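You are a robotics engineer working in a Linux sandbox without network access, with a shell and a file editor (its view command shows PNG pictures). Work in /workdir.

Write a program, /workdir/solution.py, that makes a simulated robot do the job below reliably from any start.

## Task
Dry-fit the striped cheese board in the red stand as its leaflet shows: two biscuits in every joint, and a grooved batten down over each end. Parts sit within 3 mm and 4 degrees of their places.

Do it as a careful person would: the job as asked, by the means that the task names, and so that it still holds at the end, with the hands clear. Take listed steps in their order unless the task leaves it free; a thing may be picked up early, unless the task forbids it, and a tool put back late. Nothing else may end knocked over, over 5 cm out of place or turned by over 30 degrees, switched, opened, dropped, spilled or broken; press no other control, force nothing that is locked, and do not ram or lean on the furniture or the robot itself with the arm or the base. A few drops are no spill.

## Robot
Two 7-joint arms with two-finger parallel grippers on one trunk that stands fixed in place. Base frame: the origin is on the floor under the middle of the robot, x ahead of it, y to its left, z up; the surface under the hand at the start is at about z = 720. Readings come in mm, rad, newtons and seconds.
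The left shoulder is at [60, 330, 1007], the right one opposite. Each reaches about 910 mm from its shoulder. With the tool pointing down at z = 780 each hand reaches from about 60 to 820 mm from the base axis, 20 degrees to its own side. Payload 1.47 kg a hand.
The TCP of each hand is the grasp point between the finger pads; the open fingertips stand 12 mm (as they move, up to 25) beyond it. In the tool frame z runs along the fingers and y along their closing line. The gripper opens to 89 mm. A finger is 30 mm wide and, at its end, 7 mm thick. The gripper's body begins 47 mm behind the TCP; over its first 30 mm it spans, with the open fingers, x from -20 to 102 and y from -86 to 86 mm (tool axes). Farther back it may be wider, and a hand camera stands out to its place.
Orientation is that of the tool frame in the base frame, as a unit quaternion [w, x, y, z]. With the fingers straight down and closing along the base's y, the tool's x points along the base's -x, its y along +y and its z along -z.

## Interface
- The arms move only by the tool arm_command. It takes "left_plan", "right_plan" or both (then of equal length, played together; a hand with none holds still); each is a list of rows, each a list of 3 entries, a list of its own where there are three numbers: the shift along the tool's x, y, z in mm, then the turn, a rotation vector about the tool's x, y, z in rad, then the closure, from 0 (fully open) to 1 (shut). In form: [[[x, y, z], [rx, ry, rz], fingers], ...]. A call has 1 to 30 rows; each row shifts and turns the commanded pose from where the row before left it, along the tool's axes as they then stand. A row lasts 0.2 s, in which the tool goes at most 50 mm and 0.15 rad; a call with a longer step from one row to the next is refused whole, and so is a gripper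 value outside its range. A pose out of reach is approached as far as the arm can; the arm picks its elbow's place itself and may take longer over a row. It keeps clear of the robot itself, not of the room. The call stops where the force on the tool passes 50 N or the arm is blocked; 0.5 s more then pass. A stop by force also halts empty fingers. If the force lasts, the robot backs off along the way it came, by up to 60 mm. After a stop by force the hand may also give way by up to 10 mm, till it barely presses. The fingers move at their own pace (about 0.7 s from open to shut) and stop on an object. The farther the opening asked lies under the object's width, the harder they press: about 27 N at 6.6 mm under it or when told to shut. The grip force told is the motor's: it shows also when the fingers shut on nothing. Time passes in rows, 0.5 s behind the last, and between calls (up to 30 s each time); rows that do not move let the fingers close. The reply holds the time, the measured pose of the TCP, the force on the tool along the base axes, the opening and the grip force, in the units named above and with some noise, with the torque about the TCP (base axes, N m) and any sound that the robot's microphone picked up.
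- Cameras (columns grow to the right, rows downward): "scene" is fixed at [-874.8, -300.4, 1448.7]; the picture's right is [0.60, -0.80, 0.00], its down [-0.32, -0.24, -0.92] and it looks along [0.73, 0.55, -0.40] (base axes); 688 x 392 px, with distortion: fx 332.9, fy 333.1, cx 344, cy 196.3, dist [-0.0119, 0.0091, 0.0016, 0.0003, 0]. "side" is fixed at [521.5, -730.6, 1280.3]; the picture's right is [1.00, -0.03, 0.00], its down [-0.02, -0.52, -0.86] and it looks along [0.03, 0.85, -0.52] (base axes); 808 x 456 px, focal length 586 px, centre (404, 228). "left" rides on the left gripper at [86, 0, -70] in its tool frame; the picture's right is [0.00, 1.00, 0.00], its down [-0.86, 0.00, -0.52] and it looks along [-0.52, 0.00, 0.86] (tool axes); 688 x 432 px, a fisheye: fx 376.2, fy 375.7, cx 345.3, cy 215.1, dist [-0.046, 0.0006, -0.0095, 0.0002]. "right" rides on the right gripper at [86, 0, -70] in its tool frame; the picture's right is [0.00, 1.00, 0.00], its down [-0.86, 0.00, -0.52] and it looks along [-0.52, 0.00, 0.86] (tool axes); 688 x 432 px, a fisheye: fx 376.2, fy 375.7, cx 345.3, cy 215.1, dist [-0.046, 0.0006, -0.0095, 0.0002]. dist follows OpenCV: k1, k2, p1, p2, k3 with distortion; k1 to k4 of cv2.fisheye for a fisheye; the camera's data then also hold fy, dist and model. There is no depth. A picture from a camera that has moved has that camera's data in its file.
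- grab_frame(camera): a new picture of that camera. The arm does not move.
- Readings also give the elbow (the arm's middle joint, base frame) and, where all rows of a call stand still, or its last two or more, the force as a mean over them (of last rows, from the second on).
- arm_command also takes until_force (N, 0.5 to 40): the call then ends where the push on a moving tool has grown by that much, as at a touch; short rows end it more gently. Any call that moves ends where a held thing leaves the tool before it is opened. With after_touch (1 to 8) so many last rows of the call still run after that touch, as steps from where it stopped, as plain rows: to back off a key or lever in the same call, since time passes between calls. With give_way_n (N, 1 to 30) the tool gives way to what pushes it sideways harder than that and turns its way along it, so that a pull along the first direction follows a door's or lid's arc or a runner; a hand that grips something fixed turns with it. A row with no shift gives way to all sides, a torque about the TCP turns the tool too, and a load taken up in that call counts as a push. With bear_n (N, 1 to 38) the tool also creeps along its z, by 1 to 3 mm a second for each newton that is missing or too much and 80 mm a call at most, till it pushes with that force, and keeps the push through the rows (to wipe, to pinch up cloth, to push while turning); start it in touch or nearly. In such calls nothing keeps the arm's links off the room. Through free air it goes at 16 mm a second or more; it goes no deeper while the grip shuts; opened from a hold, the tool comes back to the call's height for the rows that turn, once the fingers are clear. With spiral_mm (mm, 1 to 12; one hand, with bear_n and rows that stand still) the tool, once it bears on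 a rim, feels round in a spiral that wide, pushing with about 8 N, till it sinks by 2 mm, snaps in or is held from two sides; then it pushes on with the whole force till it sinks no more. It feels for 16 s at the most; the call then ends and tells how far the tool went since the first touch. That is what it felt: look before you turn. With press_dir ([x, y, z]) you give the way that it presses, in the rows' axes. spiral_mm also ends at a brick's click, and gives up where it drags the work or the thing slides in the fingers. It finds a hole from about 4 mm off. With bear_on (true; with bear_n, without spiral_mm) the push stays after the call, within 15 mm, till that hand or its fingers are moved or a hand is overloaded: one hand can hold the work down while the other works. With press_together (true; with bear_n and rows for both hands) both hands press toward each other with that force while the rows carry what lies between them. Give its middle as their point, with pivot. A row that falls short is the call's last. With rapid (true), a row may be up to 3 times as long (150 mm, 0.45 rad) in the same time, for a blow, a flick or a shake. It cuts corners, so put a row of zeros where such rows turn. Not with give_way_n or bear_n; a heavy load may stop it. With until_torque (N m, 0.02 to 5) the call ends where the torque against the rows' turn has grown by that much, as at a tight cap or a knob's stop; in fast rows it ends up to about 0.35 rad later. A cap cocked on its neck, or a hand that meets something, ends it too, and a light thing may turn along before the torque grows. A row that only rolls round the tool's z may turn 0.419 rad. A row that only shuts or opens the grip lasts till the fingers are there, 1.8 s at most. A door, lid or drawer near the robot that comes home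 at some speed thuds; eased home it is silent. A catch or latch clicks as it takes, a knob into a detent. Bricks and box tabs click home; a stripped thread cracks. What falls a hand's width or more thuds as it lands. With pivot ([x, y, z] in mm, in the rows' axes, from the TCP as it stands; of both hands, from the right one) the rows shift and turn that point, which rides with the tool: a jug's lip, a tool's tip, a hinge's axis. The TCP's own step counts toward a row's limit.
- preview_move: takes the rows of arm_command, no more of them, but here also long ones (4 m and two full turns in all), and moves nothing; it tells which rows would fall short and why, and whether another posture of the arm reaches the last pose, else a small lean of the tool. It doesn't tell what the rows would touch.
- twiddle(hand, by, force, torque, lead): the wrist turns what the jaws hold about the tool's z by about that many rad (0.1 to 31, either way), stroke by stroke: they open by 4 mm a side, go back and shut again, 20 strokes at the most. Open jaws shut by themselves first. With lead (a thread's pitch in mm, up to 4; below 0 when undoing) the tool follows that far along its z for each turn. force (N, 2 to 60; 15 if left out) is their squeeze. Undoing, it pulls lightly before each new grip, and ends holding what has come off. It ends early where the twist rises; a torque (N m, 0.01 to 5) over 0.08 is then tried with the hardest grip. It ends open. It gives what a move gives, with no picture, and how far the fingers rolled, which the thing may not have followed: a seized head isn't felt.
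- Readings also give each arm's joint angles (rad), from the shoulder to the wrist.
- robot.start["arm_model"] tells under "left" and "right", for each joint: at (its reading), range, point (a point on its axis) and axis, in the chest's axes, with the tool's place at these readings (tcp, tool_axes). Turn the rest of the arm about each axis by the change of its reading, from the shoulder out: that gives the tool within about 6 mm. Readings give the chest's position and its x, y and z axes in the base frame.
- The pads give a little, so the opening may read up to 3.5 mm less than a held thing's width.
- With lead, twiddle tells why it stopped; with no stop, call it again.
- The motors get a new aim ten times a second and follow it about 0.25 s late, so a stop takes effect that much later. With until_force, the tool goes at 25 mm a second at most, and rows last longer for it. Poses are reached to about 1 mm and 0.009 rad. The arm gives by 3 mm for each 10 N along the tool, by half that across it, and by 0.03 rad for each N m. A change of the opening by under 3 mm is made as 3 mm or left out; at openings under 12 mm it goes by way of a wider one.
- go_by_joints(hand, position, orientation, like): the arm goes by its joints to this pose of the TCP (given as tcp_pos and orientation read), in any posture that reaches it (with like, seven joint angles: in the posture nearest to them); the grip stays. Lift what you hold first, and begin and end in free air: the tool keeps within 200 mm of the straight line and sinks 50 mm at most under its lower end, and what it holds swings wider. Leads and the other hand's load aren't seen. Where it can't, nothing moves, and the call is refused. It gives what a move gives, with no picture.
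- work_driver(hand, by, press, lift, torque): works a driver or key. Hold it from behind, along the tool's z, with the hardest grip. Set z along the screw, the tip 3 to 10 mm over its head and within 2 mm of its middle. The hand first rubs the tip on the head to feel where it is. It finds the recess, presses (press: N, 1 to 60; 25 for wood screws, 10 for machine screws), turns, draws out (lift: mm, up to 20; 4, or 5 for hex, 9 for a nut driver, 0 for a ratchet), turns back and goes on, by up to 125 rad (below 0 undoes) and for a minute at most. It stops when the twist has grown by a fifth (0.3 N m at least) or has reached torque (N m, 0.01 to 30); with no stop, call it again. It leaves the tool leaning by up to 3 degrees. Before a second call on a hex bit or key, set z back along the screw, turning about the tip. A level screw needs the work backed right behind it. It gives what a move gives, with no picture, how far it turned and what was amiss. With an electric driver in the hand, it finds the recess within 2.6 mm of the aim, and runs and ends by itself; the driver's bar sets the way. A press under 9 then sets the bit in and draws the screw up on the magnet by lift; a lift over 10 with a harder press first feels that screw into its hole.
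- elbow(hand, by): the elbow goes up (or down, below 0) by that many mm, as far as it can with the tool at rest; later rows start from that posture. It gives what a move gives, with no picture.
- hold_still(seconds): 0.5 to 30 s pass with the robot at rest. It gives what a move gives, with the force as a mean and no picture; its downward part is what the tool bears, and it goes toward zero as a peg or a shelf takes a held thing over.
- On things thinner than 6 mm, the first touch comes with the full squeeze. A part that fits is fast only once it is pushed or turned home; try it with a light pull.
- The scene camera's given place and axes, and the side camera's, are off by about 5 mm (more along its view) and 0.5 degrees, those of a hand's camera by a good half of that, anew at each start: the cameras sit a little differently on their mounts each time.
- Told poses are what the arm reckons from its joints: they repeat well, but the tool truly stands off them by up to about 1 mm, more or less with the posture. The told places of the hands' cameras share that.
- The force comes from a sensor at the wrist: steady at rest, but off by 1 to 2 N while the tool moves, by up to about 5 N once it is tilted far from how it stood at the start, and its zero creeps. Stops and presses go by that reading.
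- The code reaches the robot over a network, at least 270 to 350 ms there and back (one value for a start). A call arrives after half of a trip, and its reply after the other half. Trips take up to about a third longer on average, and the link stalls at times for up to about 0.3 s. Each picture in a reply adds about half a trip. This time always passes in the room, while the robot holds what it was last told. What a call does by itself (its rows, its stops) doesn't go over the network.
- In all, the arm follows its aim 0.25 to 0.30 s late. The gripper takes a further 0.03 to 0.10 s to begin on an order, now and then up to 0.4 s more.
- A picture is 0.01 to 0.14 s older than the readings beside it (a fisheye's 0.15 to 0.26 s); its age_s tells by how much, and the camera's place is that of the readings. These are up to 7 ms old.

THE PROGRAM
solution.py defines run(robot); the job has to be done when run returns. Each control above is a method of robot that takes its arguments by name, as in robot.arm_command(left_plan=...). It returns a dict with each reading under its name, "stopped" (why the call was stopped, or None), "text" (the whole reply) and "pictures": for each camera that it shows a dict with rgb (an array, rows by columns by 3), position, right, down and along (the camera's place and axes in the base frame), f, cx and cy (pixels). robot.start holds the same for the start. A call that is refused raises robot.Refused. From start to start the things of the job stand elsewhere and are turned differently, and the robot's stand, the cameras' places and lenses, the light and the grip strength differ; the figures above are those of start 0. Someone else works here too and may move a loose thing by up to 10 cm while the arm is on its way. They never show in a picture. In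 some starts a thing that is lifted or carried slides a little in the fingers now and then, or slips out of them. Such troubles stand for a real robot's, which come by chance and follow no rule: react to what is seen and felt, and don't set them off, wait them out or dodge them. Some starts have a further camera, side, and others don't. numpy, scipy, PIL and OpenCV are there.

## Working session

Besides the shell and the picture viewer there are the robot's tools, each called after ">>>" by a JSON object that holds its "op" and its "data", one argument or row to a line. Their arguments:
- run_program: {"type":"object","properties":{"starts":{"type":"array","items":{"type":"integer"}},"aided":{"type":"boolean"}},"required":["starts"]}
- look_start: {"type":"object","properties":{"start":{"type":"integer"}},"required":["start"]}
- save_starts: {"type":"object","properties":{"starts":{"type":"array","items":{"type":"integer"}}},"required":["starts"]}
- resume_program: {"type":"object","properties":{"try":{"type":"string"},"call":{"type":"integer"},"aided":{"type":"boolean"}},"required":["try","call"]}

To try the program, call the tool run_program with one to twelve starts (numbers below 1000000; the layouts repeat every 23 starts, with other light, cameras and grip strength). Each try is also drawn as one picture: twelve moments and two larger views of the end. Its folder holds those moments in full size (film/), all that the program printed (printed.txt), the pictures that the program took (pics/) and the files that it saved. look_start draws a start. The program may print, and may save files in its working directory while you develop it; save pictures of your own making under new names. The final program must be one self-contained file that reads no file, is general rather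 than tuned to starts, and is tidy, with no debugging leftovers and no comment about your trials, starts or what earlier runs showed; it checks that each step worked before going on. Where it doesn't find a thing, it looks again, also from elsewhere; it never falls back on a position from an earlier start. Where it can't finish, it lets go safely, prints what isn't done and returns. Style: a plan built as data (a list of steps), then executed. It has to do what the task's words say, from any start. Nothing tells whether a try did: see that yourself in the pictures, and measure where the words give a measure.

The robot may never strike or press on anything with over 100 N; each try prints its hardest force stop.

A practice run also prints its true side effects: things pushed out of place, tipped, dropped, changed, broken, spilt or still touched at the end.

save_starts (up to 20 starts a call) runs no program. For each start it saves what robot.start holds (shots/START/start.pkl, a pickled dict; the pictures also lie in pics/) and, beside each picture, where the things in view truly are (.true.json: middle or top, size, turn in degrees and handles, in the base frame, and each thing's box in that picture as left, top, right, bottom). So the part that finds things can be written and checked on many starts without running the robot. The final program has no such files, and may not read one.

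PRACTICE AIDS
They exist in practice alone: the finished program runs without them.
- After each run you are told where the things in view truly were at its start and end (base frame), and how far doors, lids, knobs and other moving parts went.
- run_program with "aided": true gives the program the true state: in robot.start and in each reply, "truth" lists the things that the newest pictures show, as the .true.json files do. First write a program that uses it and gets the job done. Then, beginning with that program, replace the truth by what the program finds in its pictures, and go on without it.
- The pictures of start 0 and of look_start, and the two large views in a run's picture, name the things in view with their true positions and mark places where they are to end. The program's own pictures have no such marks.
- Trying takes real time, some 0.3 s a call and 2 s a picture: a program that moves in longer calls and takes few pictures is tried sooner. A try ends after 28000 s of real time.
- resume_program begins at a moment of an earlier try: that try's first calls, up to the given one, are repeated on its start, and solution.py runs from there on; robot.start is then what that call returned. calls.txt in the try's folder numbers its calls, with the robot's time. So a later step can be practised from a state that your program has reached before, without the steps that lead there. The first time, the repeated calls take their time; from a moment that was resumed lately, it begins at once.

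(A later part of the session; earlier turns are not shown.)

```bash
cd /workdir; cat src/00_head.py src/10_camera.py src/12_edges.py src/14_gripper.py src/16_parts.py
```

```text
"""Dry-fits the striped cheese board in the red stand. Lengths are in mm, angles in rad unless named in degrees."""

import copy
import functools
import itertools
import math
from dataclasses import dataclass

import cv2
import numpy as np
from scipy.ndimage import distance_transform_edt, gaussian_filter1d, map_coordinates, minimum_filter1d
from scipy.optimize import least_squares
from scipy.spatial.transform import Rotation

UP = np.array([0.0, 0.0, 1.0])

# The kit. A part's own axes start in its middle and run, as it sits in the board, along the board, across it and up.
# A batten's x points out of its groove.
BENCH_Z = 720.0
STAND = np.array([260.0, 70.0, 20.0])
POCKET_DEPTH = 12.0
STAVE = np.array([180.0, 18.0, 34.0])
TONGUE = np.array([8.0, 5.0])
SLOT_OFFSET = 48.0
BISCUIT = np.array([56.0, 4.0, 23.0])
BISCUIT_RACKED_Z = BENCH_Z + 17.3
RACK = np.array([158.0, 158.0, 11.0])
BATTEN = np.array([26.0, 18.0, 170.0])
GROOVE = np.array([10.0, 10.0])
BATTEN_PLAY = 0.7
BATTEN_RACKED_Z = BENCH_Z + 91.0
HOLDER = np.array([45.0, 150.0, 26.0])
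HOLDER_Z = BENCH_Z + HOLDER[2]

# ---------------------------------------------------------------- poses, boxes and pictures

def turn(vector):
    return Rotation.from_rotvec(vector).as_matrix()


def turn_between(a, b):
    """Rotation vector, in base axes, that takes orientation a to b."""
    return Rotation.from_matrix(b @ a.T).as_rotvec()


class Pose:
    """A rigid frame: origin p and axes R (as columns)."""

    def __init__(self, p=(0, 0, 0), R=None):
        self.p = np.array(p, float)
        self.R = np.eye(3) if R is None else np.array(R, float)

    @staticmethod
    def level(p, yaw):
        return Pose(p, turn([0, 0, yaw]))

    @property
    def yaw(self):
        return math.atan2(self.R[1, 0], self.R[0, 0])

    def __mul__(self, other):
        return Pose(self.p + self.R @ other.p, self.R @ other.R)

    def inverse(self):
        return Pose(-self.R.T @ self.p, self.R.T)

    def to_base(self, points):
        return np.asarray(points, float) @ self.R.T + self.p

    def to_local(self, points):
        return (np.asarray(points, float) - self.p) @ self.R

    def nudged(self, step):
        """Shifted and turned by six numbers in its own axes."""
        return self * Pose(step[:3], turn(step[3:]))

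    def shifted(self, by):
        return Pose(self.p + by, self.R)

    def raised(self, height):
        return self.shifted(UP * height)

    def half_turned(self, axis=2):
        return self * Pose(R=np.diag(np.where(np.arange(3) == axis, 1.0, -1.0)))


def squared(pose, z):
    """A pose brought to this height, with the axis that is nearest to the vertical set upright."""
    axis = pose.R[:, np.abs(pose.R[2]).argmax()]
    return Pose([*pose.p[:2], z], turn(np.cross(axis * np.sign(axis[2]), UP)) @ pose.R)


@dataclass
class Box:
    pose: Pose
    half: np.ndarray

    @staticmethod
    def between(low, high):
        return Box(Pose(np.add(low, high) / 2), np.abs(np.subtract(high, low)) / 2)

    def carried(self, frame):
        return Box(frame * self.pose, self.half)

    def grown(self, by):
        return Box(self.pose, self.half + by)

    def distance(self, points):
        """Distance of points from the surface, below zero inside."""
        beyond = np.abs(self.pose.to_local(points)) - self.half
        return np.linalg.norm(np.maximum(beyond, 0), axis=-1) + np.minimum(beyond.max(-1), 0)

    def points(self, spacing):
        """Points over the surface."""
        axes = [np.linspace(-h, h, int(2 * h / spacing) + 2) for h in self.half]
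        grid = np.stack(np.meshgrid(*axes), -1).reshape(-1, 3)
        return self.pose.to_base(grid[np.any(np.abs(grid) > self.half - 1e-6, axis=1)])

    def corners(self):
        return self.points(np.inf)

    def split(self, longest):
        counts = np.ceil(2 * self.half / longest).astype(int)
        half = self.half / counts
        return [Box(self.pose * Pose((2 * np.array(index) + 1) * half - self.half), half)
                for index in np.ndindex(*counts)]

    def gap(self, other):
        return min(a.distance([*b.points(6.0), b.pose.p]).min() for a, b in ((self, other), (other, self)))


class View:
    """One picture of a hand's fisheye camera and the place it was taken from."""

    def __init__(self, picture, camera):
        self.rgb = np.asarray(picture["rgb"], np.float32)
        self.focal = np.array([picture["f"], picture["fy"]])
        self.centre = np.array([picture["cx"], picture["cy"]])
        self.dist = picture["dist"]
        self.camera = camera
        self.hidden = np.zeros(self.rgb.shape[:2], np.float32)

    def project(self, points, camera=None):
        local = (camera or self.camera).to_local(points)
        radius = np.hypot(local[..., 0], local[..., 1]) + 1e-9
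        angle = np.minimum(np.arctan2(radius, local[..., 2]), 1.4)
        scale = angle * np.polyval([*self.dist[::-1], 1.0], angle * angle) / radius
        return self.centre + self.focal * local[..., :2] * scale[..., None]

    def sample(self, points):
        """Colours at base-frame points, and whether each is in the picture and clear of the fingers."""
        pixels = self.project(points).astype(np.float32)
        flat = pixels.reshape(-1, pixels.shape[-2], 2)
        colours = cv2.remap(self.rgb, flat, None, cv2.INTER_LINEAR, borderMode=cv2.BORDER_REPLICATE)
        hidden = cv2.remap(self.hidden, flat, None, cv2.INTER_LINEAR, borderValue=1.0)
        inside = np.linalg.norm(pixels - self.centre, axis=-1) < 0.95 * self.focal[0]
        return colours.reshape(*pixels.shape[:-1], 3), inside & (hidden.reshape(inside.shape) < 0.05)

    def behind(self, boxes):
        """The same picture without what these boxes cover."""
        view = copy.copy(self)
        view.hidden = self.hidden.copy()
        for box in boxes:
            for piece in box.split(30.0):
                hull = cv2.convexHull(np.round(self.project(piece.corners())).astype(np.int32))
                cv2.fillConvexPoly(view.hidden, hull, 1.0)
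        return view


# ---------------------------------------------------------------- fitting shapes to the edges in pictures

EDGE_NOISE = 0.25  # pixels


def facing(pieces, eye):
    """Edge pieces (middle, half span, outward direction) with that direction made square to the line of sight."""
    normal = np.cross(pieces[:, 1], pieces[:, 0] - eye)
    normal /= np.linalg.norm(normal, axis=1, keepdims=True)
    normal *= np.where(np.sum(normal * pieces[:, 2], axis=1) < 0, -1.0, 1.0)[:, None]
    return np.stack([pieces[:, 0], pieces[:, 1], normal], axis=1)


def cut_edge(start, end, count, *directions):
    """An edge as short pieces: rows of middle, half span and the directions given."""
    ends = np.linspace(start, end, count + 1)
    return [[(a + b) / 2, (b - a) / 2, *directions] for a, b in zip(ends, ends[1:])]


class Shape:
    """A prism: its section runs anticlockwise in the first two of the axes named, and piece tells how long the
    pieces of its edges are along each of its own axes."""

    def __init__(self, size, section, axes, piece):
        self.half = np.array(size, float) / 2
        rise = UP * self.half[axes[2]]
        corners = np.array([[*point, 0.0] for point in section])
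        sides = np.roll(corners, -1, axis=0) - corners
        sides /= np.linalg.norm(sides, axis=1, keepdims=True)
        normals = np.cross(sides, UP)
        sharp = np.sum(sides * np.roll(sides, 1, axis=0), axis=1) < 0.8
        pieces = []
        for i, (corner, side, normal) in enumerate(zip(corners, sides, normals)):
            j = (i + 1) % len(corners)
            start, end = corner + side * sharp[i], corners[j] - side * sharp[j]
            for way in (1, -1):
                count = math.ceil(np.linalg.norm(end - start) / piece[axes[np.abs(side).argmax()]])
                pieces += cut_edge(start + way * rise, end + way * rise, count, normal, way * UP)
            if sharp[i] and np.cross(sides[i - 1], side)[2] > 0:
                count = math.ceil(2 * rise[2] / piece[axes[2]])
                pieces += cut_edge(corner - rise + UP, corner + rise - UP, count, normal, normals[i - 1])
        self.pieces = np.array(pieces)[..., np.argsort(axes)]

    def box(self, pose):
        return Box(pose, self.half)

    def edges(self, view, pose, floor):
        """The pieces that border a face turned to the camera and lie above the floor."""
        eye = pose.to_local(view.camera.p)
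        middle, span, first, second = self.pieces.transpose(1, 0, 2)
        sight = (eye - middle) / np.linalg.norm(eye - middle, axis=1, keepdims=True)
        shown = np.maximum(np.sum(first * sight, axis=1), np.sum(second * sight, axis=1)) > 0.2
        shown &= pose.to_base(middle)[:, 2] > floor
        return facing(np.stack([middle, span, first + second], axis=1)[shown], eye)


def both_ends(half_section):
    return [*half_section, *[(-u, -v) for u, v in half_section]]


def stave_section():
    (x, y), (tip, tongue) = STAVE[:2] / 2, (STAVE[0] / 2 + TONGUE[0], TONGUE[1] / 2)
    return both_ends([(x, -y), (x, -tongue), (tip, -tongue), (tip, tongue), (x, tongue), (x, y)])


def biscuit_section():
    x, z = BISCUIT[[0, 2]] / 2
    radius = (x * x + z * z) / (2 * z)
    angles = np.linspace(1, -1, 9)[:-1] * math.asin(x / radius)
    return both_ends([(radius * math.sin(a), radius * math.cos(a) + z - radius) for a in angles])


def batten_section():
    (x, y), floor, groove = BATTEN[:2] / 2, BATTEN[0] / 2 - GROOVE[0], GROOVE[1] / 2
    return [(x, y), (-x, y), (-x, -y), (x, -y), (x, -groove), (floor, -groove), (floor, groove), (x, groove)]


STAND_SHAPE = Shape(STAND, both_ends([STAND[:2] * (0.5, -0.5), STAND[:2] / 2]), (0, 1, 2), (20.0, 9.0, 20.0))
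STAVE_SHAPE = Shape(STAVE + [2 * TONGUE[0], 0, 0], stave_section(), (0, 1, 2), (12.0, 2.5, 12.0))
BISCUIT_SHAPE = Shape(BISCUIT, biscuit_section(), (0, 2, 1), (10.0, 4.0, 10.0))
BATTEN_SHAPE = Shape(BATTEN, batten_section(), (0, 1, 2), (4.5, 4.5, 12.0))


class Profiles:
    """Colour contrast across each edge piece, as a function of the offset from it."""

    STEP = 0.15

    def __init__(self, view, pose, pieces, reach, brighter_outside=False):
        self.view, self.pieces = view, pieces
        self.middle = pose.to_base(pieces[:, 0])
        span, self.normal = pieces[:, 1] @ pose.R.T, pieces[:, 2] @ pose.R.T
        margin = 8
        count = int(reach / self.STEP) + margin
        offsets = np.arange(-count, count + 1) * self.STEP
        along = np.linspace(-0.92, 0.92, 13)
        points = (self.middle[:, None, None] + along[:, None, None] * span[:, None, None]
                  + offsets[:, None] * self.normal[:, None, None])
        colours, seen = view.sample(points)
        slope = gaussian_filter1d(colours.mean(1), 2.5, axis=1, order=1) / self.STEP
        contrast = np.maximum(slope.sum(2), 0) / 1.7 if brighter_outside else np.linalg.norm(slope, axis=2)
        self.seen = minimum_filter1d(seen.all(1), 9, axis=1)[:, margin:-margin]
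        self.contrast = contrast[:, margin:-margin] * self.seen
        self.offsets = offsets[margin:-margin]

    def support(self, shifts):
        """How well the pieces lie on edges when they are offset by each row of shifts."""
        value = np.log1p(self.contrast / 6.0)
        index = np.clip(np.round((shifts - self.offsets[0]) / self.STEP).astype(int), 0, len(self.offsets) - 1)
        return value[np.arange(len(value)), index].sum(-1)

    def peaks(self, least=3.0):
        """The pieces that show an edge, and the pixel at which each shows it."""
        c = self.contrast
        is_peak = np.zeros(c.shape, bool)
        is_peak[:, 1:-1] = ((c[:, 1:-1] >= c[:, :-2]) & (c[:, 1:-1] > c[:, 2:])
                            & self.seen[:, :-2] & self.seen[:, 2:])
        weighted = c * is_peak * np.exp(-(self.offsets / self.offsets[-1]) ** 2)
        rows = np.flatnonzero(weighted.max(1) > least)
        best = weighted[rows].argmax(1)
        before, top, after = (c[rows, best + k] for k in (-1, 0, 1))
        offset = self.offsets[best] + self.STEP * 0.5 * (before - after) / (before - 2 * top + after - 1e-9)
        return self.pieces[rows], self.view.project(self.middle[rows] + offset[:, None] * self.normal[rows])

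    def in_sight(self):
        return self.pieces[self.seen[:, len(self.offsets) // 2]]


def edge_gaps(view, camera, pose, pieces, pixels):
    """Distance in pixels by which found edges lie outside the projected pieces."""
    middle = pieces[:, 0]
    a, b, c = view.project(pose.to_base([middle, middle + 0.05 * pieces[:, 1], middle + 0.2 * pieces[:, 2]]), camera)
    across = (b - a)[:, ::-1] * [1, -1]
    across /= np.linalg.norm(across, axis=1, keepdims=True) + 1e-12
    across *= np.sign(np.sum(across * (c - a), axis=1))[:, None]
    return np.sum(across * (pixels - a), axis=1)


def solve(gaps, leeway):
    """Robust least squares: the parameters, each held near zero by its leeway, that close the gaps."""
    leeway = np.asarray(leeway, float)

    def residuals(x):
        gap = gaps(x * leeway) / EDGE_NOISE
        return np.concatenate([np.sign(gap) * 2.0 * np.sqrt(np.log1p(gap * gap / 4.0) + 1e-12), x])

    plain = least_squares(lambda x: np.concatenate([gaps(x * leeway) / EDGE_NOISE, x]),
                          np.zeros(len(leeway)), loss="soft_l1", f_scale=2.0, max_nfev=25).x
    return least_squares(residuals, plain, max_nfev=25).x * leeway


def best_step(sights, pose, slack, size):
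    """Coarse search, within the slack, for the shift and turn with most edge support."""
    counts = np.minimum(np.ceil(slack / np.repeat([0.6, 0.6 / size], 3)), 20).astype(int)
    steps = np.stack(np.meshgrid(*[np.linspace(-s, s, 2 * n + 1) for s, n in zip(slack, counts)]), -1).reshape(-1, 6)
    score = -0.3 * np.sum((steps / np.maximum(slack, 1e-9)) ** 2, axis=1)
    for view, pieces in sights:
        effect = np.hstack([pieces[:, 2], np.cross(pieces[:, 0], pieces[:, 2])])
        score += Profiles(view, pose, pieces, (np.abs(effect) @ slack).max() + 1.0).support(steps @ effect.T)
    return steps[score.argmax()]


def locate(views, shape, guess, slack, leeway, floor=BENCH_Z + 2):
    """Moves a guessed pose onto the edges seen.

    Slack is how far to search and leeway how far the guess is trusted, as shifts and turns in its own axes.
    Returns the pose and the share of the edges in sight that were found, lengthwise or crosswise, whichever is less.
    """
    def sights(pose):
        pairs = [(view, shape.edges(view, pose, floor)) for view in views]
        return [(view, pieces) for view, pieces in pairs if len(pieces)]

    slack = np.array(slack, float)
    step = best_step(sights(guess), guess, slack, shape.half.max())
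    for reach in (1.5, 1.2, 0.9):
        pose, searched = guess.nudged(step), step * (slack > 0)
        profiles = [Profiles(view, pose, pieces, reach) for view, pieces in sights(pose)]
        found = [(profile.view, *profile.peaks()) for profile in profiles]
        if not found:
            return guess, 0.0

        def gaps(x):
            moved = guess.nudged(searched + x[:6])
            return np.concatenate([edge_gaps(view, view.camera, moved, pieces, pixels) - x[6]
                                   for view, pieces, pixels in found])

        change = solve(gaps, [*leeway, 0.2])
        step = searched + change[:6]
    matched = np.concatenate([pieces for _, pieces, _ in found])[np.abs(gaps(change)) < 1.2]
    in_sight = np.concatenate([profile.in_sight() for profile in profiles])
    counts = [np.bincount(np.abs(pieces[:, 1, 0]) > 1e-6, minlength=2) for pieces in (matched, in_sight)]
    return guess.nudged(step), float(np.min(counts[0] / np.maximum(counts[1], 1)))


def locate_resting(views, shape, guess, shift, twist, floor=BENCH_Z + 2):
    """Locates a thing that rests at a known height and may only be shifted, and twisted about the vertical."""
    upright = np.abs(guess.R[2]) > 0.7
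    slack = [*np.where(upright, 0.0, shift), *np.where(upright, twist, 0.0)]
    leeway = [*np.where(upright, 1.0, 2.0), *np.where(upright, max(twist, 0.004) / 2, 0.002)]
    return locate(views, shape, guess, slack, leeway, floor)


def locate_top(views, shape, guess, shift, twist):
    """Locates a resting thing by the edges of its top alone."""
    return locate_resting(views, shape, guess, shift, twist, shape.box(guess).corners()[:, 2].max() - 6.0)


def locate_held(view, shape, expected):
    """Locates a gripped thing, which can only have slid or turned in the plane of the finger pads."""
    pose, share = locate([view], shape, expected, [3, 0, 0, 0, 0, 0], [2, 0.5, 0.3, 0.003, 0.003, 0.005])
    if share > 0.6 and abs(expected.to_local(pose.p)[0]) < 1.2:
        return expected, share
    return locate([view], shape, expected, [10, 0, 6, 0, 0.06, 0], [5, 0.5, 4, 0.003, 0.04, 0.005])


# ---------------------------------------------------------------- the gripper and its camera

FULL_OPENING = 89.0
FINGER_REACH = 24.5  # from the TCP to the fingertips, nearly shut
FINGER_WIDTH = 30.0
CAMERA_TILT = math.radians(31.1)
NOMINAL_MOUNT = Pose([86, 0, -70], turn([0, -CAMERA_TILT, 0]) @ turn([0, 0, math.pi / 2]))
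BODY = [Box.between((-25, -56, -100), (35, 56, -45)), Box.between((-40, -42, -200), (40, 42, -90)),
        Box.between((30, -16, -100), (112, 16, -62)), Box.between((-55, -55, -300), (55, 55, -200))]


def finger_boxes(opening):
    """The fingers and their links in tool axes."""
    tip, x, y = FINGER_REACH - 14.0 * (opening / FULL_OPENING) ** 2.2, FINGER_WIDTH / 2, opening / 2
    stages = [(7.5, tip - 20, tip), (13.5, tip - 45, tip - 16), (28.0, tip - 62, tip - 40), (53.0 - 0.25 * y, -80, -38)]
    return [Box.between((-x, side * y, low), (x, side * (y + thickness), high))
            for thickness, low, high in stages for side in (1, -1)]


def open_finger_edges():
    """What the camera sees of the fully open fingers against the background, in tool axes."""
    lines = [((15, 47.3, 10.2), (15, 50.8, 10.2), 1, (0, 0, 1)),
             ((11, 44.4, 10.2), (-9, 44.4, 10.1), 3, (0, 0, 1)),
             ((-14.25, 44.4, 5), (-14.25, 44.4, -20), 4, (-1, 0, 0)),
             ((15, 52.1, 8.5), (15, 52.1, -5), 2, (0, 1, 0)),
             ((15, 53.1, -9), (15, 53.15, -27), 3, (0, 1, 0)),
             ((9, 65.2, -36.8), (9, 71.5, -43.1), 2, (0, 0.74, 0.67))]
    pieces = facing(np.array([piece for line in lines for piece in cut_edge(*line)]), NOMINAL_MOUNT.p)
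    return np.concatenate([pieces, pieces * [1, -1, 1]])


def calibrate_mount(pictures):
    """Where the camera truly sits on the hand, from the open fingers, and the share of their edges found."""
    view, edges = View(pictures[0], NOMINAL_MOUNT), open_finger_edges()
    view.rgb = np.mean([picture["rgb"] for picture in pictures], axis=0, dtype=np.float32)
    across = np.arange(-7, 7.1, 0.4)
    grid = np.stack(np.meshgrid(across, across, np.arange(-8, 8.1, 1.0)), -1).reshape(-1, 3)
    score = Profiles(view, Pose(), edges, 10.0, brighter_outside=True).support(-grid @ NOMINAL_MOUNT.R.T @ edges[:, 2].T)
    view.camera = NOMINAL_MOUNT.nudged([*grid[score.argmax()], 0, 0, 0])
    for reach in (1.5, 0.9):
        pieces, pixels = Profiles(view, Pose(), edges, reach, brighter_outside=True).peaks(2.0)

        def gaps(x):
            return edge_gaps(view, NOMINAL_MOUNT.nudged(x[:6]), Pose(), pieces, pixels) - x[6]

        step = solve(gaps, [3, 3, 4, 0.005, 0.005, 0.005, 0.2])
        view.camera = NOMINAL_MOUNT.nudged(step[:6])
    return view.camera, np.sum(np.abs(gaps(step)) < 0.8) / len(edges)


# ---------------------------------------------------------------- the parts and the leaflet

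@dataclass(eq=False)
class Kind:
    """A kind of part and how it is handled."""
    name: str
    wood: str
    shape: Shape
    symmetries: tuple  # the axes about which a half turn leaves it the same
    leans: tuple  # of the tool toward its far end, in degrees, best first
    spots: tuple  # for the fingertips, best first: how far along it and how far down its sides
    slack_axis: int  # about which it may be tilted a little as it goes in
    travel: float  # how far it goes down into its joint
    push: float  # the force that seats it, in N


def stave_kind(name, wood, symmetries):
    spots = tuple((along, 19.0) for along in (0, -15, 15, -30, 30, -45))
    return Kind(name, wood, STAVE_SHAPE, symmetries, (38, 44, 50, 56, 30), spots, 0, POCKET_DEPTH, 8.0)


BOTTOM_STAVE = stave_kind("slotted walnut stave", "walnut", (2,))
TOP_STAVE = stave_kind("plain walnut stave", "walnut", (2,))
MAPLE_STAVE = stave_kind("maple stave", "maple", (0, 1, 2))
CHERRY_STAVE = stave_kind("cherry stave", "cherry", (0, 1, 2))
OVAL_BISCUIT = Kind("biscuit", "beech", BISCUIT_SHAPE, (0, 1, 2), (40, 46, 52, 58, 32, 24), ((3, 9.0),),
                    0, BISCUIT[2] / 2, 4.0)
GROOVED_BATTEN = Kind("batten", "oak", BATTEN_SHAPE, (0,), (42, 36, 48, 54, 30, 60, 68), ((-2, 48), (-2, 60), (-2, 72)),
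                      2, BATTEN[2], 8.0)


@dataclass(eq=False)
class Part:
    kind: Kind
    pose: Pose
    free: bool = False  # on the bare bench, and not in a rack, holder or joint

    @property
    def box(self):
        return self.kind.shape.box(self.pose)

    def carried(self, frame):
        return Part(self.kind, frame * self.pose)

    def twins(self):
        """The poses in which it would look the same."""
        return [self.pose, *[self.pose.half_turned(axis) for axis in self.kind.symmetries]]


@dataclass
class Step:
    """One step of the leaflet: a part, at its place in the stand's axes."""
    name: str
    part: Part


def leaflet_steps():
    steps, floor = [], STAND[2] / 2 - POCKET_DEPTH
    for level, kind in enumerate((BOTTOM_STAVE, MAPLE_STAVE, CHERRY_STAVE, MAPLE_STAVE, TOP_STAVE)):
        joint = floor + level * STAVE[2]
        for end, way in (("left", 1), ("right", -1)) if level else ():
            steps.append(Step(f"{end} biscuit of joint {level}", Part(OVAL_BISCUIT, Pose([way * SLOT_OFFSET, 0, joint]))))
        steps.append(Step(f"stave {level + 1}, the {kind.name}", Part(kind, Pose([0, 0, joint + STAVE[2] / 2]))))
    batten = Pose([-(STAVE[0] + BATTEN[0]) / 2 - BATTEN_PLAY, 0, floor + BATTEN[2] / 2])
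    for end, yaw in (("right", 0.0), ("left", math.pi)):
        steps.append(Step(f"{end} batten", Part(GROOVED_BATTEN, Pose(R=turn(UP * yaw)) * batten)))
    return steps
```

```bash
cd /workdir; cat src/20_find.py
```

```text
# ---------------------------------------------------------------- finding things on the bench

ALL_YAWS = np.radians(np.arange(0.0, 180.0, 3.0))


def chroma(colours):
    """Redness and blueness, free of brightness."""
    logs = np.log(np.asarray(colours) + 6.0)
    return np.stack([logs[..., 0] - logs[..., 1], logs[..., 2] - logs[..., 1]], -1)


class PlanView:
    """The bench as seen from straight above, resampled from one picture at chosen heights."""

    PITCH = 2.0
    X = np.arange(440.0, 960.0, PITCH)
    Y = np.arange(-620.0, 660.0, PITCH)

    def __init__(self, view):
        self.view = view
        colours, seen = self.at(BENCH_Z)
        tints = chroma(colours)
        near = seen & ((self.X > 500) & (self.X < 840))[:, None] & (np.abs(self.Y) < 400)
        green = near & (tints.sum(-1) < np.percentile(tints.sum(-1)[near], 60)) & (tints[..., 0] < 0.05)
        green &= np.linalg.norm(tints - np.median(tints[green], axis=0), axis=-1) < 0.1
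        self.bench = np.median(colours[green], axis=0)

    def at(self, z):
        colours, seen = self.view.sample(self.grid(z))
        return cv2.GaussianBlur(colours, (0, 0), 0.6), seen

    def tints(self, z):
        """Redness, blueness and brightness against the bench, and where they are seen."""
        colours, seen = self.at(z)
        shift = chroma(colours) - chroma(self.bench)
        return shift[..., 0], shift[..., 1], colours.sum(-1) / self.bench.sum(), seen

    @classmethod
    def grid(cls, z):
        x, y = np.meshgrid(cls.X, cls.Y, indexing="ij")
        return np.stack([x, y, np.full_like(x, z)], -1)

    @classmethod
    def place(cls, row, column):
        return np.array([cls.X[0] + row * cls.PITCH, cls.Y[0] + column * cls.PITCH])


def ramp(value, low, high):
    return np.clip((value - low) / (high - low), 0.0, 1.0)


# How much a colour, given as redness, blueness and brightness against the bench, looks like each material.
MATERIALS = {
    "maple": lambda r, b, v: ramp(v, 1.04, 1.2) * ramp(r, 0.38, 0.3),
    "cherry": lambda r, b, v: ramp(r, 0.25, 0.33) * ramp(b, -0.14, -0.21) * ramp(v, 0.4, 0.55),
    "walnut": lambda r, b, v: ramp(r, 0.22, 0.3) * ramp(r, 0.72, 0.6) * ramp(b, -0.26, -0.18) * ramp(v, 1.1, 0.95),
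    "red": lambda r, b, v: ramp(r, 0.5, 0.65) * ramp(b, -0.2, -0.1),
    "blue": lambda r, b, v: ramp(b, 0.15, 0.28) * ramp(v, 1.0, 0.85) * ramp(r, 0.25, 0.15),
    "beech": lambda r, b, v: ramp(r - b, 0.1, 0.35),
    "oak": lambda r, b, v: ramp(r, 0.18, 0.26) * ramp(b, -0.08, -0.16),
    "not bench": lambda r, b, v: np.maximum(ramp(np.hypot(r, b), 0.06, 0.12), ramp(v, 1.15, 1.27)),
}


def material_map(plans, material, z):
    """How far the pictures that see a place at this height agree on the material there."""
    total, count = 0.0, 0.0
    for plan in plans:
        *tints, seen = plan.tints(z)
        total, count = total + MATERIALS[material](*tints) * seen, count + seen
    return (total / np.maximum(count, 1)).astype(np.float32)


def column_map(plans, material, heights):
    """Where the material may stand through all of these heights: no picture shows anything else there."""
    column, count = 1.0, 0
    for plan, z in itertools.product(plans, heights):
        *tints, seen = plan.tints(z)
        column, count = np.minimum(column, np.where(seen, MATERIALS[material](*tints), 1.0)), count + seen
    return (column * (count >= len(heights))).astype(np.float32)


def find_bars(image, length, width, count, yaws, least=0.3):
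    """The best separate places (score, xy, yaw) of a bar of this size in a plan image."""
    flank = 7.0
    half = int((math.hypot(length, width) / 2 + flank) / PlanView.PITCH) + 1
    x, y = np.mgrid[-half:half + 1, -half:half + 1] * PlanView.PITCH
    scores = []
    for yaw in yaws:
        along, across = np.abs(x * math.cos(yaw) + y * math.sin(yaw)), np.abs(y * math.cos(yaw) - x * math.sin(yaw))
        outside = np.maximum(along - length / 2, across - width / 2)
        core, rim = ramp(outside, 0.5, -1.5), ramp(outside, 0.5, 2.5) * (outside < flank)
        kernel = (core / core.sum() - rim / rim.sum()).astype(np.float32)
        scores.append(cv2.filter2D(image, -1, kernel, borderType=cv2.BORDER_CONSTANT))
    best, which = np.max(scores, axis=0), np.argmax(scores, axis=0)
    bars = []
    while len(bars) < count and best.max() > least:
        cell = np.unravel_index(best.argmax(), best.shape)
        xy, yaw = PlanView.place(*cell), yaws[which[cell]]
        bars.append((float(best[cell]), xy, yaw))
        local = Pose.level([*xy, 0], yaw).to_local(PlanView.grid(0.0))
        best[(np.abs(local[..., 0]) < 0.75 * length + 8) & (np.abs(local[..., 1]) < width + 6)] = 0
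    return bars


def slot_contrast(view, stave):
    """How much darker a stave's top is where its slots would be; None if that isn't in view."""
    along = np.add.outer([-SLOT_OFFSET, SLOT_OFFSET], np.linspace(-20, 20, 12)).ravel()
    lines = [[[x, y, STAVE[2] / 2] for x in along] for y in (-5.5, -1.2, 0, 1.2, 5.5)]
    colours, seen = view.sample(stave.to_base(lines))
    if seen.all(0).sum() < 8:
        return None
    level = colours[:, seen.all(0)].sum(-1).mean(1)
    return 1.0 - level[1:4].min() / level[[0, 4]].mean()


def groove_contrast(views, batten):
    """How far the place of the groove in a batten's upper end differs in colour from the wood beside it."""
    patch = np.array([[x, y, BATTEN[2] / 2] for x in (-2, 0, 2) for y in (-2, 0, 2)])
    total = 0.0
    for view in views:
        colours, seen = view.sample(batten.to_base([patch + [(BATTEN[0] - GROOVE[0]) / 2, 0, 0], patch - [2, 0, 0]]))
        total += seen.all() * np.abs(np.diff(np.log(colours.mean(1) + 6.0), axis=0)).sum()
    return total


def locate_standing_batten(views, middle, shift):
    """Locates a batten that stands near a place, turned any way."""
    pose, share = max((locate_resting(views, BATTEN_SHAPE, Pose.level(middle, yaw), shift, 0.3, HOLDER_Z + 2)
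                       for yaw in ALL_YAWS[::10]), key=lambda fit: fit[1])
    return max((pose, pose.half_turned()), key=lambda way: groove_contrast(views, way)), share


class Survey:
    """What a few pictures from above show on the bench."""

    def __init__(self, views):
        self.views, self.plans = views, [PlanView(view) for view in views]
        self.bare = np.zeros((len(PlanView.X), len(PlanView.Y)), bool)
        for plan in self.plans:
            *tints, seen = plan.tints(BENCH_Z)
            self.bare |= seen & (MATERIALS["not bench"](*tints) < 0.5)

    def bare_share(self, box, near, far):
        """How much bare bench there is between these distances from a box's footprint."""
        distance = box.distance(PlanView.grid(box.pose.p[2]))
        ring = (distance > near) & (distance < far)
        return self.bare[ring].sum() / max(ring.sum(), 1)

    def nearest_views(self, point):
        return sorted(self.views, key=lambda view: np.linalg.norm(view.camera.p - point))[:2]

    def refined(self, shape, guess):
        """A level thing's pose from the picture that shows its top best, and the share of its edges found."""
        pose, share = max((locate_top([view], shape, guess, 4.0, 0.04) for view in self.nearest_views(guess.p)),
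                          key=lambda fit: fit[1])
        return Pose.level([*pose.p[:2], guess.p[2]], pose.yaw), share

    def stand(self):
        """The stand's pose, with its x to the robot's left."""
        image = material_map(self.plans, "red", BENCH_Z + STAND[2])
        for _, xy, yaw in find_bars(image, *STAND[:2], 1, ALL_YAWS, least=0.5):
            pose, share = self.refined(STAND_SHAPE, Pose.level([*xy, BENCH_Z + STAND[2] / 2], yaw))
            if share > 0.5:
                return pose
        return None

    def rack(self):
        """The blue biscuit rack, as a box."""
        blue = (material_map(self.plans, "blue", BENCH_Z + RACK[2]) > 0.4).astype(np.uint8)
        blue = cv2.morphologyEx(blue, cv2.MORPH_CLOSE, np.ones((11, 11), np.uint8))
        blue = cv2.morphologyEx(blue, cv2.MORPH_OPEN, np.ones((25, 25), np.uint8))
        contours, _ = cv2.findContours(blue, cv2.RETR_EXTERNAL, cv2.CHAIN_APPROX_SIMPLE)
        contours = [c for c in contours if 0.5 < cv2.contourArea(c) * PlanView.PITCH ** 2 / RACK[:2].prod() < 1.5]
        if not contours:
            return None
        (column, row), _, degrees = cv2.minAreaRect(max(contours, key=cv2.contourArea))
        return Box(Pose.level([*PlanView.place(row, column), BENCH_Z + RACK[2] / 2], -math.radians(degrees)), RACK / 2)

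    def staves(self, wanted, taken):
        """As many of the wanted kinds of stave as stand on edge on the bench, clear of the boxes taken."""
        z, bars, staves = BENCH_Z + STAVE[2], [], []
        standing = column_map(self.plans, "not bench", (BENCH_Z + 2, z - 2))
        for wood in sorted({kind.wood for kind in wanted}):
            image = material_map(self.plans, wood, z) * standing
            bars += [(score, wood, Pose.level([*xy, z - STAVE[2] / 2], yaw))
                     for score, xy, yaw in find_bars(image, STAVE[0] + TONGUE[0], STAVE[1], 5, ALL_YAWS, least=0.4)]
        wanted = list(wanted)
        for _, wood, guess in sorted(bars, key=lambda bar: -bar[0]):
            box, kinds = STAVE_SHAPE.box(guess), [kind for kind in wanted if kind.wood == wood]
            if not kinds or self.bare_share(box, 5, 30) < 0.3 or any(box.gap(other) < -4 for other in taken):
                continue
            pose, _ = self.refined(STAVE_SHAPE, guess)
            contrasts = [slot_contrast(view, pose) for view in self.nearest_views(pose.p)]
            slots_up = next((contrast for contrast in contrasts if contrast is not None), 0.0) > 0.2
            kind = min(kinds, key=lambda k: (k is TOP_STAVE) == slots_up)
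            upside_down = wood == "walnut" and (kind is TOP_STAVE) == slots_up
            staves.append(Part(kind, pose.half_turned(0) if upside_down else pose, free=True))
            wanted.remove(kind)
            taken = [*taken, box]
        return staves

    def biscuits(self, rack, count):
        """The biscuits that stand in the rack."""
        inside = rack.grown([-3, -3, 9]).distance(PlanView.grid(rack.pose.p[2])) < 0
        image = (material_map(self.plans, "beech", BISCUIT_RACKED_Z + 4) * inside).astype(np.float32)
        yaws = rack.pose.yaw + np.array([0.0, math.pi / 2])
        return [Part(OVAL_BISCUIT, Pose.level([*xy, BISCUIT_RACKED_Z], yaw))
                for _, xy, yaw in find_bars(image, BISCUIT[0] - 4, BISCUIT[1] + 1, count, yaws, least=0.25)]

    def battens(self, count):
        """The battens that stand in their holder."""
        image = column_map(self.plans, "oak", np.linspace(HOLDER_Z + 20, BATTEN_RACKED_Z + BATTEN[2] / 2 - 3, 5))
        battens = []
        for _, xy, _ in find_bars(image, *BATTEN[:2], 8, ALL_YAWS[::5], least=0.5):
            guess = Part(GROOVED_BATTEN, Pose([*xy, BATTEN_RACKED_Z]))
            if len(battens) < count and self.bare_share(guess.box, 30, 70) > 0.4:
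                pose, share = locate_standing_batten(self.nearest_views(guess.pose.p), guess.pose.p, 3.0)
                if share > 0.45:
                    battens.append(Part(GROOVED_BATTEN, Pose.level(guess.pose.p, pose.yaw)))
        return battens
```

```bash
cd /workdir; cat src/28_arm.py src/30_hand.py
```

```text
# ---------------------------------------------------------------- the arm's joints

SHOULDER = np.array([60.0, 330.0, 1007.0])
WRIST_BEHIND, WRIST_OFFSET = 247.0, 76.0
EASY_STRETCH, MOST_STRETCH = 625.0, 643.0  # from the shoulder to the wrist joint; the arm is straight at 650


class Arm:
    """A model of the arm that foresees which posture a move of the tool leads to."""

    def __init__(self, start, side):
        model, chest = start["arm_model"][side], Pose(start["chest position"], np.transpose(start["chest axes"]))
        self.at, self.limits = np.array(model["at"]), np.array(model["range"])
        self.points, self.axes = chest.to_base(model["point"]), np.array(model["axis"]) @ chest.R.T
        self.tool = chest * Pose(model["tcp"], np.transpose(model["tool_axes"]))

    def place(self, joints):
        """The tool's pose, and a point on each joint's axis and its direction."""
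        frame, points, axes = Pose(), [], []
        for point, axis, R in zip(self.points, self.axes, turn(self.axes * (joints - self.at)[:, None])):
            points.append(frame.to_base(point))
            axes.append(frame.R @ axis)
            frame = frame * Pose(point - R @ point, R)
        return frame * self.tool, np.array(points), np.array(axes)

    def follow(self, joints, poses):
        """The posture in which the least joint motion through the poses ends; None if it gets cramped on the way."""
        for goal in poses:
            for _ in range(12):
                tool, points, axes = self.place(joints)
                error = np.concatenate([goal.p - tool.p, 300.0 * turn_between(tool.R, goal.R)])
                if np.linalg.norm(error) < 2.0:
                    break
                jacobian = np.vstack([np.cross(axes, tool.p - points).T, 300.0 * axes.T])
                step = jacobian.T @ np.linalg.solve(jacobian @ jacobian.T + 25.0 * np.eye(6), error)
                joints = joints + step / max(1.0, np.abs(step).max() / 0.2)
            else:
                return None
            elbow_low = points[3, 2] < (points[0, 2] + points[5, 2]) / 2 + 20.0
            if elbow_low or np.any(np.abs(joints - self.limits.mean(1)) > np.ptp(self.limits, axis=1) / 2 - 0.15):
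                return None
        return joints


# ---------------------------------------------------------------- moving a hand

FINGERS_DOWN = np.diag([1.0, -1.0, -1.0])
ROW_SHIFT, ROW_TURN, MOST_ROWS = 42.0, 0.14, 30
WIDE_BERTH = 15.0
REST_POSTURES = np.array([[-0.22, -0.49, -0.02, 2.53, 0.21, 0.59, -0.39], [0.54, -0.65, -0.72, 2.5, -0.53, 0.66, 0.16],
                          [-1.01, -0.62, 0.66, 2.47, 0.81, 0.79, -0.82]])  # elbow up, out and in


class Mishap(Exception):
    """Something went otherwise than planned; the step may be tried again."""


def orientation(azimuth, pitch, lean):
    """Fingers down and the camera toward the azimuth; then pitched sideways, and leant to point under the camera."""
    return Rotation.from_euler("ZXY", [azimuth, pitch, -lean]).as_matrix() @ FINGERS_DOWN


def stance_of(tool, azimuth_near):
    """A tool pose as position, azimuth, pitch and lean."""
    azimuth, pitch, lean = Rotation.from_matrix(tool.R @ FINGERS_DOWN).as_euler("ZXY")
    return np.array([*tool.p, azimuth_near + math.remainder(azimuth - azimuth_near, math.tau), pitch, -lean])


def between_pads(pose):
    """A pose in tool axes, centred and squared as the closing fingers leave it."""
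    across = pose.R[:, np.abs(pose.R[1]).argmax()]
    return Pose(pose.p * [1, 0, 1], turn(np.cross(across * np.sign(across[1]), [0, 1, 0])) @ pose.R)


class Hull:
    """Points over the gripper and its load, in tool axes, each with the room that it needs."""

    def __init__(self, opening, load=None):
        fingers = finger_boxes(opening)
        groups = [(fingers[:4], 6.0, 1.5), (fingers[4:], 14.0, 4.0), (BODY, 22.0, 6.0), ([load.box] if load else [], 8.0, 1.0)]
        clouds = [(box.points(spacing), room) for boxes, spacing, room in groups for box in boxes]
        self.points = np.concatenate([points for points, _ in clouds])
        self.room = np.concatenate([np.full(len(points), room) for points, room in clouds])


class Hand:
    """One arm with its gripper and camera."""

    def __init__(self, robot, side):
        self.robot, self.side = robot, side
        self.mirror = 1.0 if side == "left" else -1.0
        self.shoulder = SHOULDER * [1, self.mirror, 1]
        self.arm, self.mount = Arm(robot.start, side), NOMINAL_MOUNT
        self.rest = Pose([490, 420 * self.mirror, 1030], orientation(0, 0, math.radians(31)))
        self.closure, self.load, self.grip_width = 0.0, None, 0.0
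        self.read(robot.start)
        self.aim = self.tool
        self.azimuth = stance_of(self.tool, self.mirror * self.joints[6])[3]

    def read(self, reply):
        w, x, y, z = reply[self.side + "_orientation"]
        self.tool = Pose(reply[self.side + "_tcp_pos"], Rotation.from_quat([x, y, z, w]).as_matrix())
        self.force = np.array(reply[self.side + "_ft_force"])
        self.opening = reply[self.side + "_gripper_width"]
        self.joints = np.array(reply[self.side + "_joint angles"])
        self.stopped = reply["stopped"]

    # Room and reach

    def stretch(self, tool):
        wrist = tool.to_local(self.shoulder) + [0, 0, WRIST_BEHIND]
        return math.hypot(math.hypot(wrist[0], wrist[1]) - WRIST_OFFSET, wrist[2])

    def within_reach(self, tool):
        """The pose, drawn in toward the shoulder as far as it has to be."""
        while self.stretch(tool) > MOST_STRETCH:
            inward = (self.shoulder - tool.to_base([0, 0, -WRIST_BEHIND])) * [1, 1, 0.2]
            tool = tool.shifted(2.0 * inward / np.linalg.norm(inward))
        return tool

    def clearance(self, tool, hull, obstacles):
        """The least room to spare between the bench or an obstacle and the gripper, its load or the forearm."""
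        wrist = tool.to_base([0, 0, -WRIST_BEHIND])
        points = np.concatenate([tool.to_base(hull.points), wrist + np.outer([0.1, 0.2, 0.3], self.shoulder - wrist)])
        room = np.concatenate([hull.room, [55.0] * 3])
        least = min(WIDE_BERTH, np.min(points[:, 2] - room) - BENCH_Z)
        for box in obstacles:
            near = np.abs(points - box.pose.p).max(1) < np.linalg.norm(box.half) + room + WIDE_BERTH
            if near.any():
                least = min(least, np.min(box.distance(points[near]) - room[near]))
        return least

    def boxes(self):
        """The gripper as an obstacle for the other hand."""
        return [box.carried(self.tool) for box in BODY + finger_boxes(self.opening)]

    # Moves

    def play(self, poses, step=ROW_SHIFT, **options):
        """Takes the tool through the poses. A pose given twice makes it stand still for a row."""
        rows = []
        for pose in poses:
            start, spin = self.aim, Rotation.from_matrix(self.aim.R.T @ pose.R).as_rotvec()
            count = max(1, math.ceil(max(np.linalg.norm(pose.p - start.p) / step, np.linalg.norm(spin) / ROW_TURN)))
            for k in range(1, count + 1):
                rows.append([self.aim.to_local(self.aim.p + (pose.p - start.p) / count).tolist(),
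                             (spin / count).tolist(), self.closure])
                self.aim = Pose(start.p + (pose.p - start.p) * k / count, start.R @ turn(spin * k / count))
            self.azimuth = stance_of(pose, self.azimuth)[3]
        for first in range(0, len(rows), MOST_ROWS):
            self.read(self.robot.arm_command(**{self.side + "_plan": rows[first:first + MOST_ROWS]}, **options))
            if self.stopped:
                break
        if self.stopped or self.miss(self.aim) > 5.0:
            self.aim = self.tool
        self.check_load()

    def miss(self, goal):
        """How far the fingers, or the ends of a stave in them, are from where they should be."""
        return np.linalg.norm(goal.p - self.tool.p) + 60.0 * np.linalg.norm(turn_between(goal.R, self.tool.R))

    def check_load(self):
        if self.load and self.closure == 1.0 and self.opening < 0.5 * self.grip_width:
            name, self.load = self.load.kind.name, None
            raise Mishap(f"the {name} has left the {self.side} hand")

    def routes(self, start, end):
        """Ways between two stances, two poses to a row: straight, or up, across and down at growing heights."""
        ways = [[start, end]]
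        for lift in (0, 30, 60, 100, 150, 210):
            height = max(start[2], end[2]) + lift
            ways.append([start, *[np.where(np.arange(6) == 2, height, s) for s in (start, end)], end])
        for way in ways:
            legs = []
            for a, b in zip(way, way[1:]):
                rows = max(np.linalg.norm(b[:3] - a[:3]) / ROW_SHIFT, np.linalg.norm(b[3:] - a[3:]) / ROW_TURN)
                if rows > 1e-3:
                    stances = np.linspace(a, b, 2 * math.ceil(rows * 1.02) + 1)[1:]
                    legs.append([self.within_reach(Pose(s[:3], orientation(*s[3:]))) for s in stances])
            yield legs

    def way(self, start, azimuth, goal, obstacles):
        """The rows of the lowest way between two poses that gives the obstacles a wide berth."""
        hull = Hull(self.opening, self.load)
        ends = [(end.p, self.clearance(end, hull, obstacles)) for end in (start, goal)]
        best, best_spare = None, -np.inf
        for legs in self.routes(stance_of(start, azimuth), stance_of(goal, -0.4 * self.mirror)):
            spare = 0.0
            for pose in itertools.chain(*legs):
                wanted = min(WIDE_BERTH, *[room + 0.3 * np.linalg.norm(pose.p - p) for p, room in ends]) - 1.0
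                room = self.clearance(pose, hull, obstacles)
                spare = min(spare, room - wanted if room > min(0.0, ends[0][1] - 0.5) else -np.inf)
                if spare <= best_spare:
                    break
            if spare > best_spare:
                best, best_spare = legs, spare
            if spare == 0.0:
                break
        if best is None:
            raise Mishap(f"the {self.side} hand has no clear way")
        return [pose for leg in best for pose in (*leg[1::2], leg[-1])] + [goal]

    def travel(self, goal, obstacles, then=()):
        """Goes to a pose, from which it can then go through further ones. Where the arm would get cramped, it first
        goes to its rest and takes a better posture."""
        goal = self.within_reach(goal)
        way = self.way(self.aim, self.azimuth, goal, obstacles)
        if self.arm.follow(self.joints, [*way, *then]) is None:
            fresh = self.way(self.rest, 0.0, goal, obstacles)
            postures = [p for p in REST_POSTURES if self.arm.follow(p, [self.rest, *fresh, *then]) is not None]
            if postures:
                self.play(self.way(self.aim, self.azimuth, self.rest, obstacles))
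                self.take_posture(postures[0])
                way = fresh
        self.play(way)
        if self.miss(goal) > 5.0:
            raise Mishap(f"the {self.side} hand did not arrive ({self.stopped or 'out of reach'})")

    def take_posture(self, like):
        """Goes to its rest by the joints. Needs free air."""
        x, y, z, w = Rotation.from_matrix(self.rest.R).as_quat().tolist()
        try:
            self.read(self.robot.go_by_joints(hand=self.side, position=self.rest.p.tolist(),
                                              orientation=[w, x, y, z], like=like.tolist()))
        except self.robot.Refused as refusal:
            print(f"The {self.side} arm keeps its posture: {refusal}")
        self.aim = self.rest if self.miss(self.rest) < 5.0 else self.tool
        self.check_load()

    def settle(self, goal, away, tolerance=0.7):
        """Goes to a nearby pose closely. Tiny moves stall in the joints, so each correction backs away first."""
        self.play([goal] * 3)
        for _ in range(2):
            if self.miss(goal) > tolerance:
                self.aim = self.tool
                self.play([goal.shifted(away * 10.0), goal, goal, goal])

    def feel(self, goal, force, step=4.0):
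        """Goes to a pose slowly, and stops at a touch."""
        self.play([goal], step, until_force=force)
        return bool(self.stopped)

    def open(self, opening, wait=True):
        """Sets the opening, now or during the next move."""
        self.closure, self.load = 1.0 - min(opening / FULL_OPENING, 1.0), None
        if wait and abs(self.opening - opening) > 2.0:
            self.play([self.aim])

    def shut(self, part, width):
        """Grips a part, given in the base frame, across this width."""
        self.closure = 1.0
        self.play([self.aim])
        if not -3.5 < self.opening - width < 2.0 or self.opening < 1.5:
            raise Mishap(f"the {self.side} hand did not get the {part.kind.name} (opening {self.opening:.1f})")
        self.load, self.grip_width = Part(part.kind, between_pads(self.tool.inverse() * part.pose)), width

    def held(self):
        return self.load.carried(self.tool)

    # Pictures

    def look_from(self, tool, obstacles, then=()):
        """A view from this tool pose, or from as far above it as there is room."""
        hull = Hull(self.opening, self.load)
        poses = (self.within_reach(tool.raised(height)) for height in range(0, 100, 8))
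        self.travel(next((pose for pose in poses if self.clearance(pose, hull, obstacles) > 3.0), tool), obstacles, then)
        return self.view()

    def picture(self):
        return self.robot.grab_frame(camera=self.side)["pictures"][self.side]

    def view(self, picture=None, tool=None):
        """A new view, or that of a picture taken earlier from this tool pose."""
        picture, tool = picture or self.picture(), tool or self.tool
        return View(picture, tool * self.mount).behind([box.grown(0.7).carried(tool) for box in finger_boxes(self.opening)])
```

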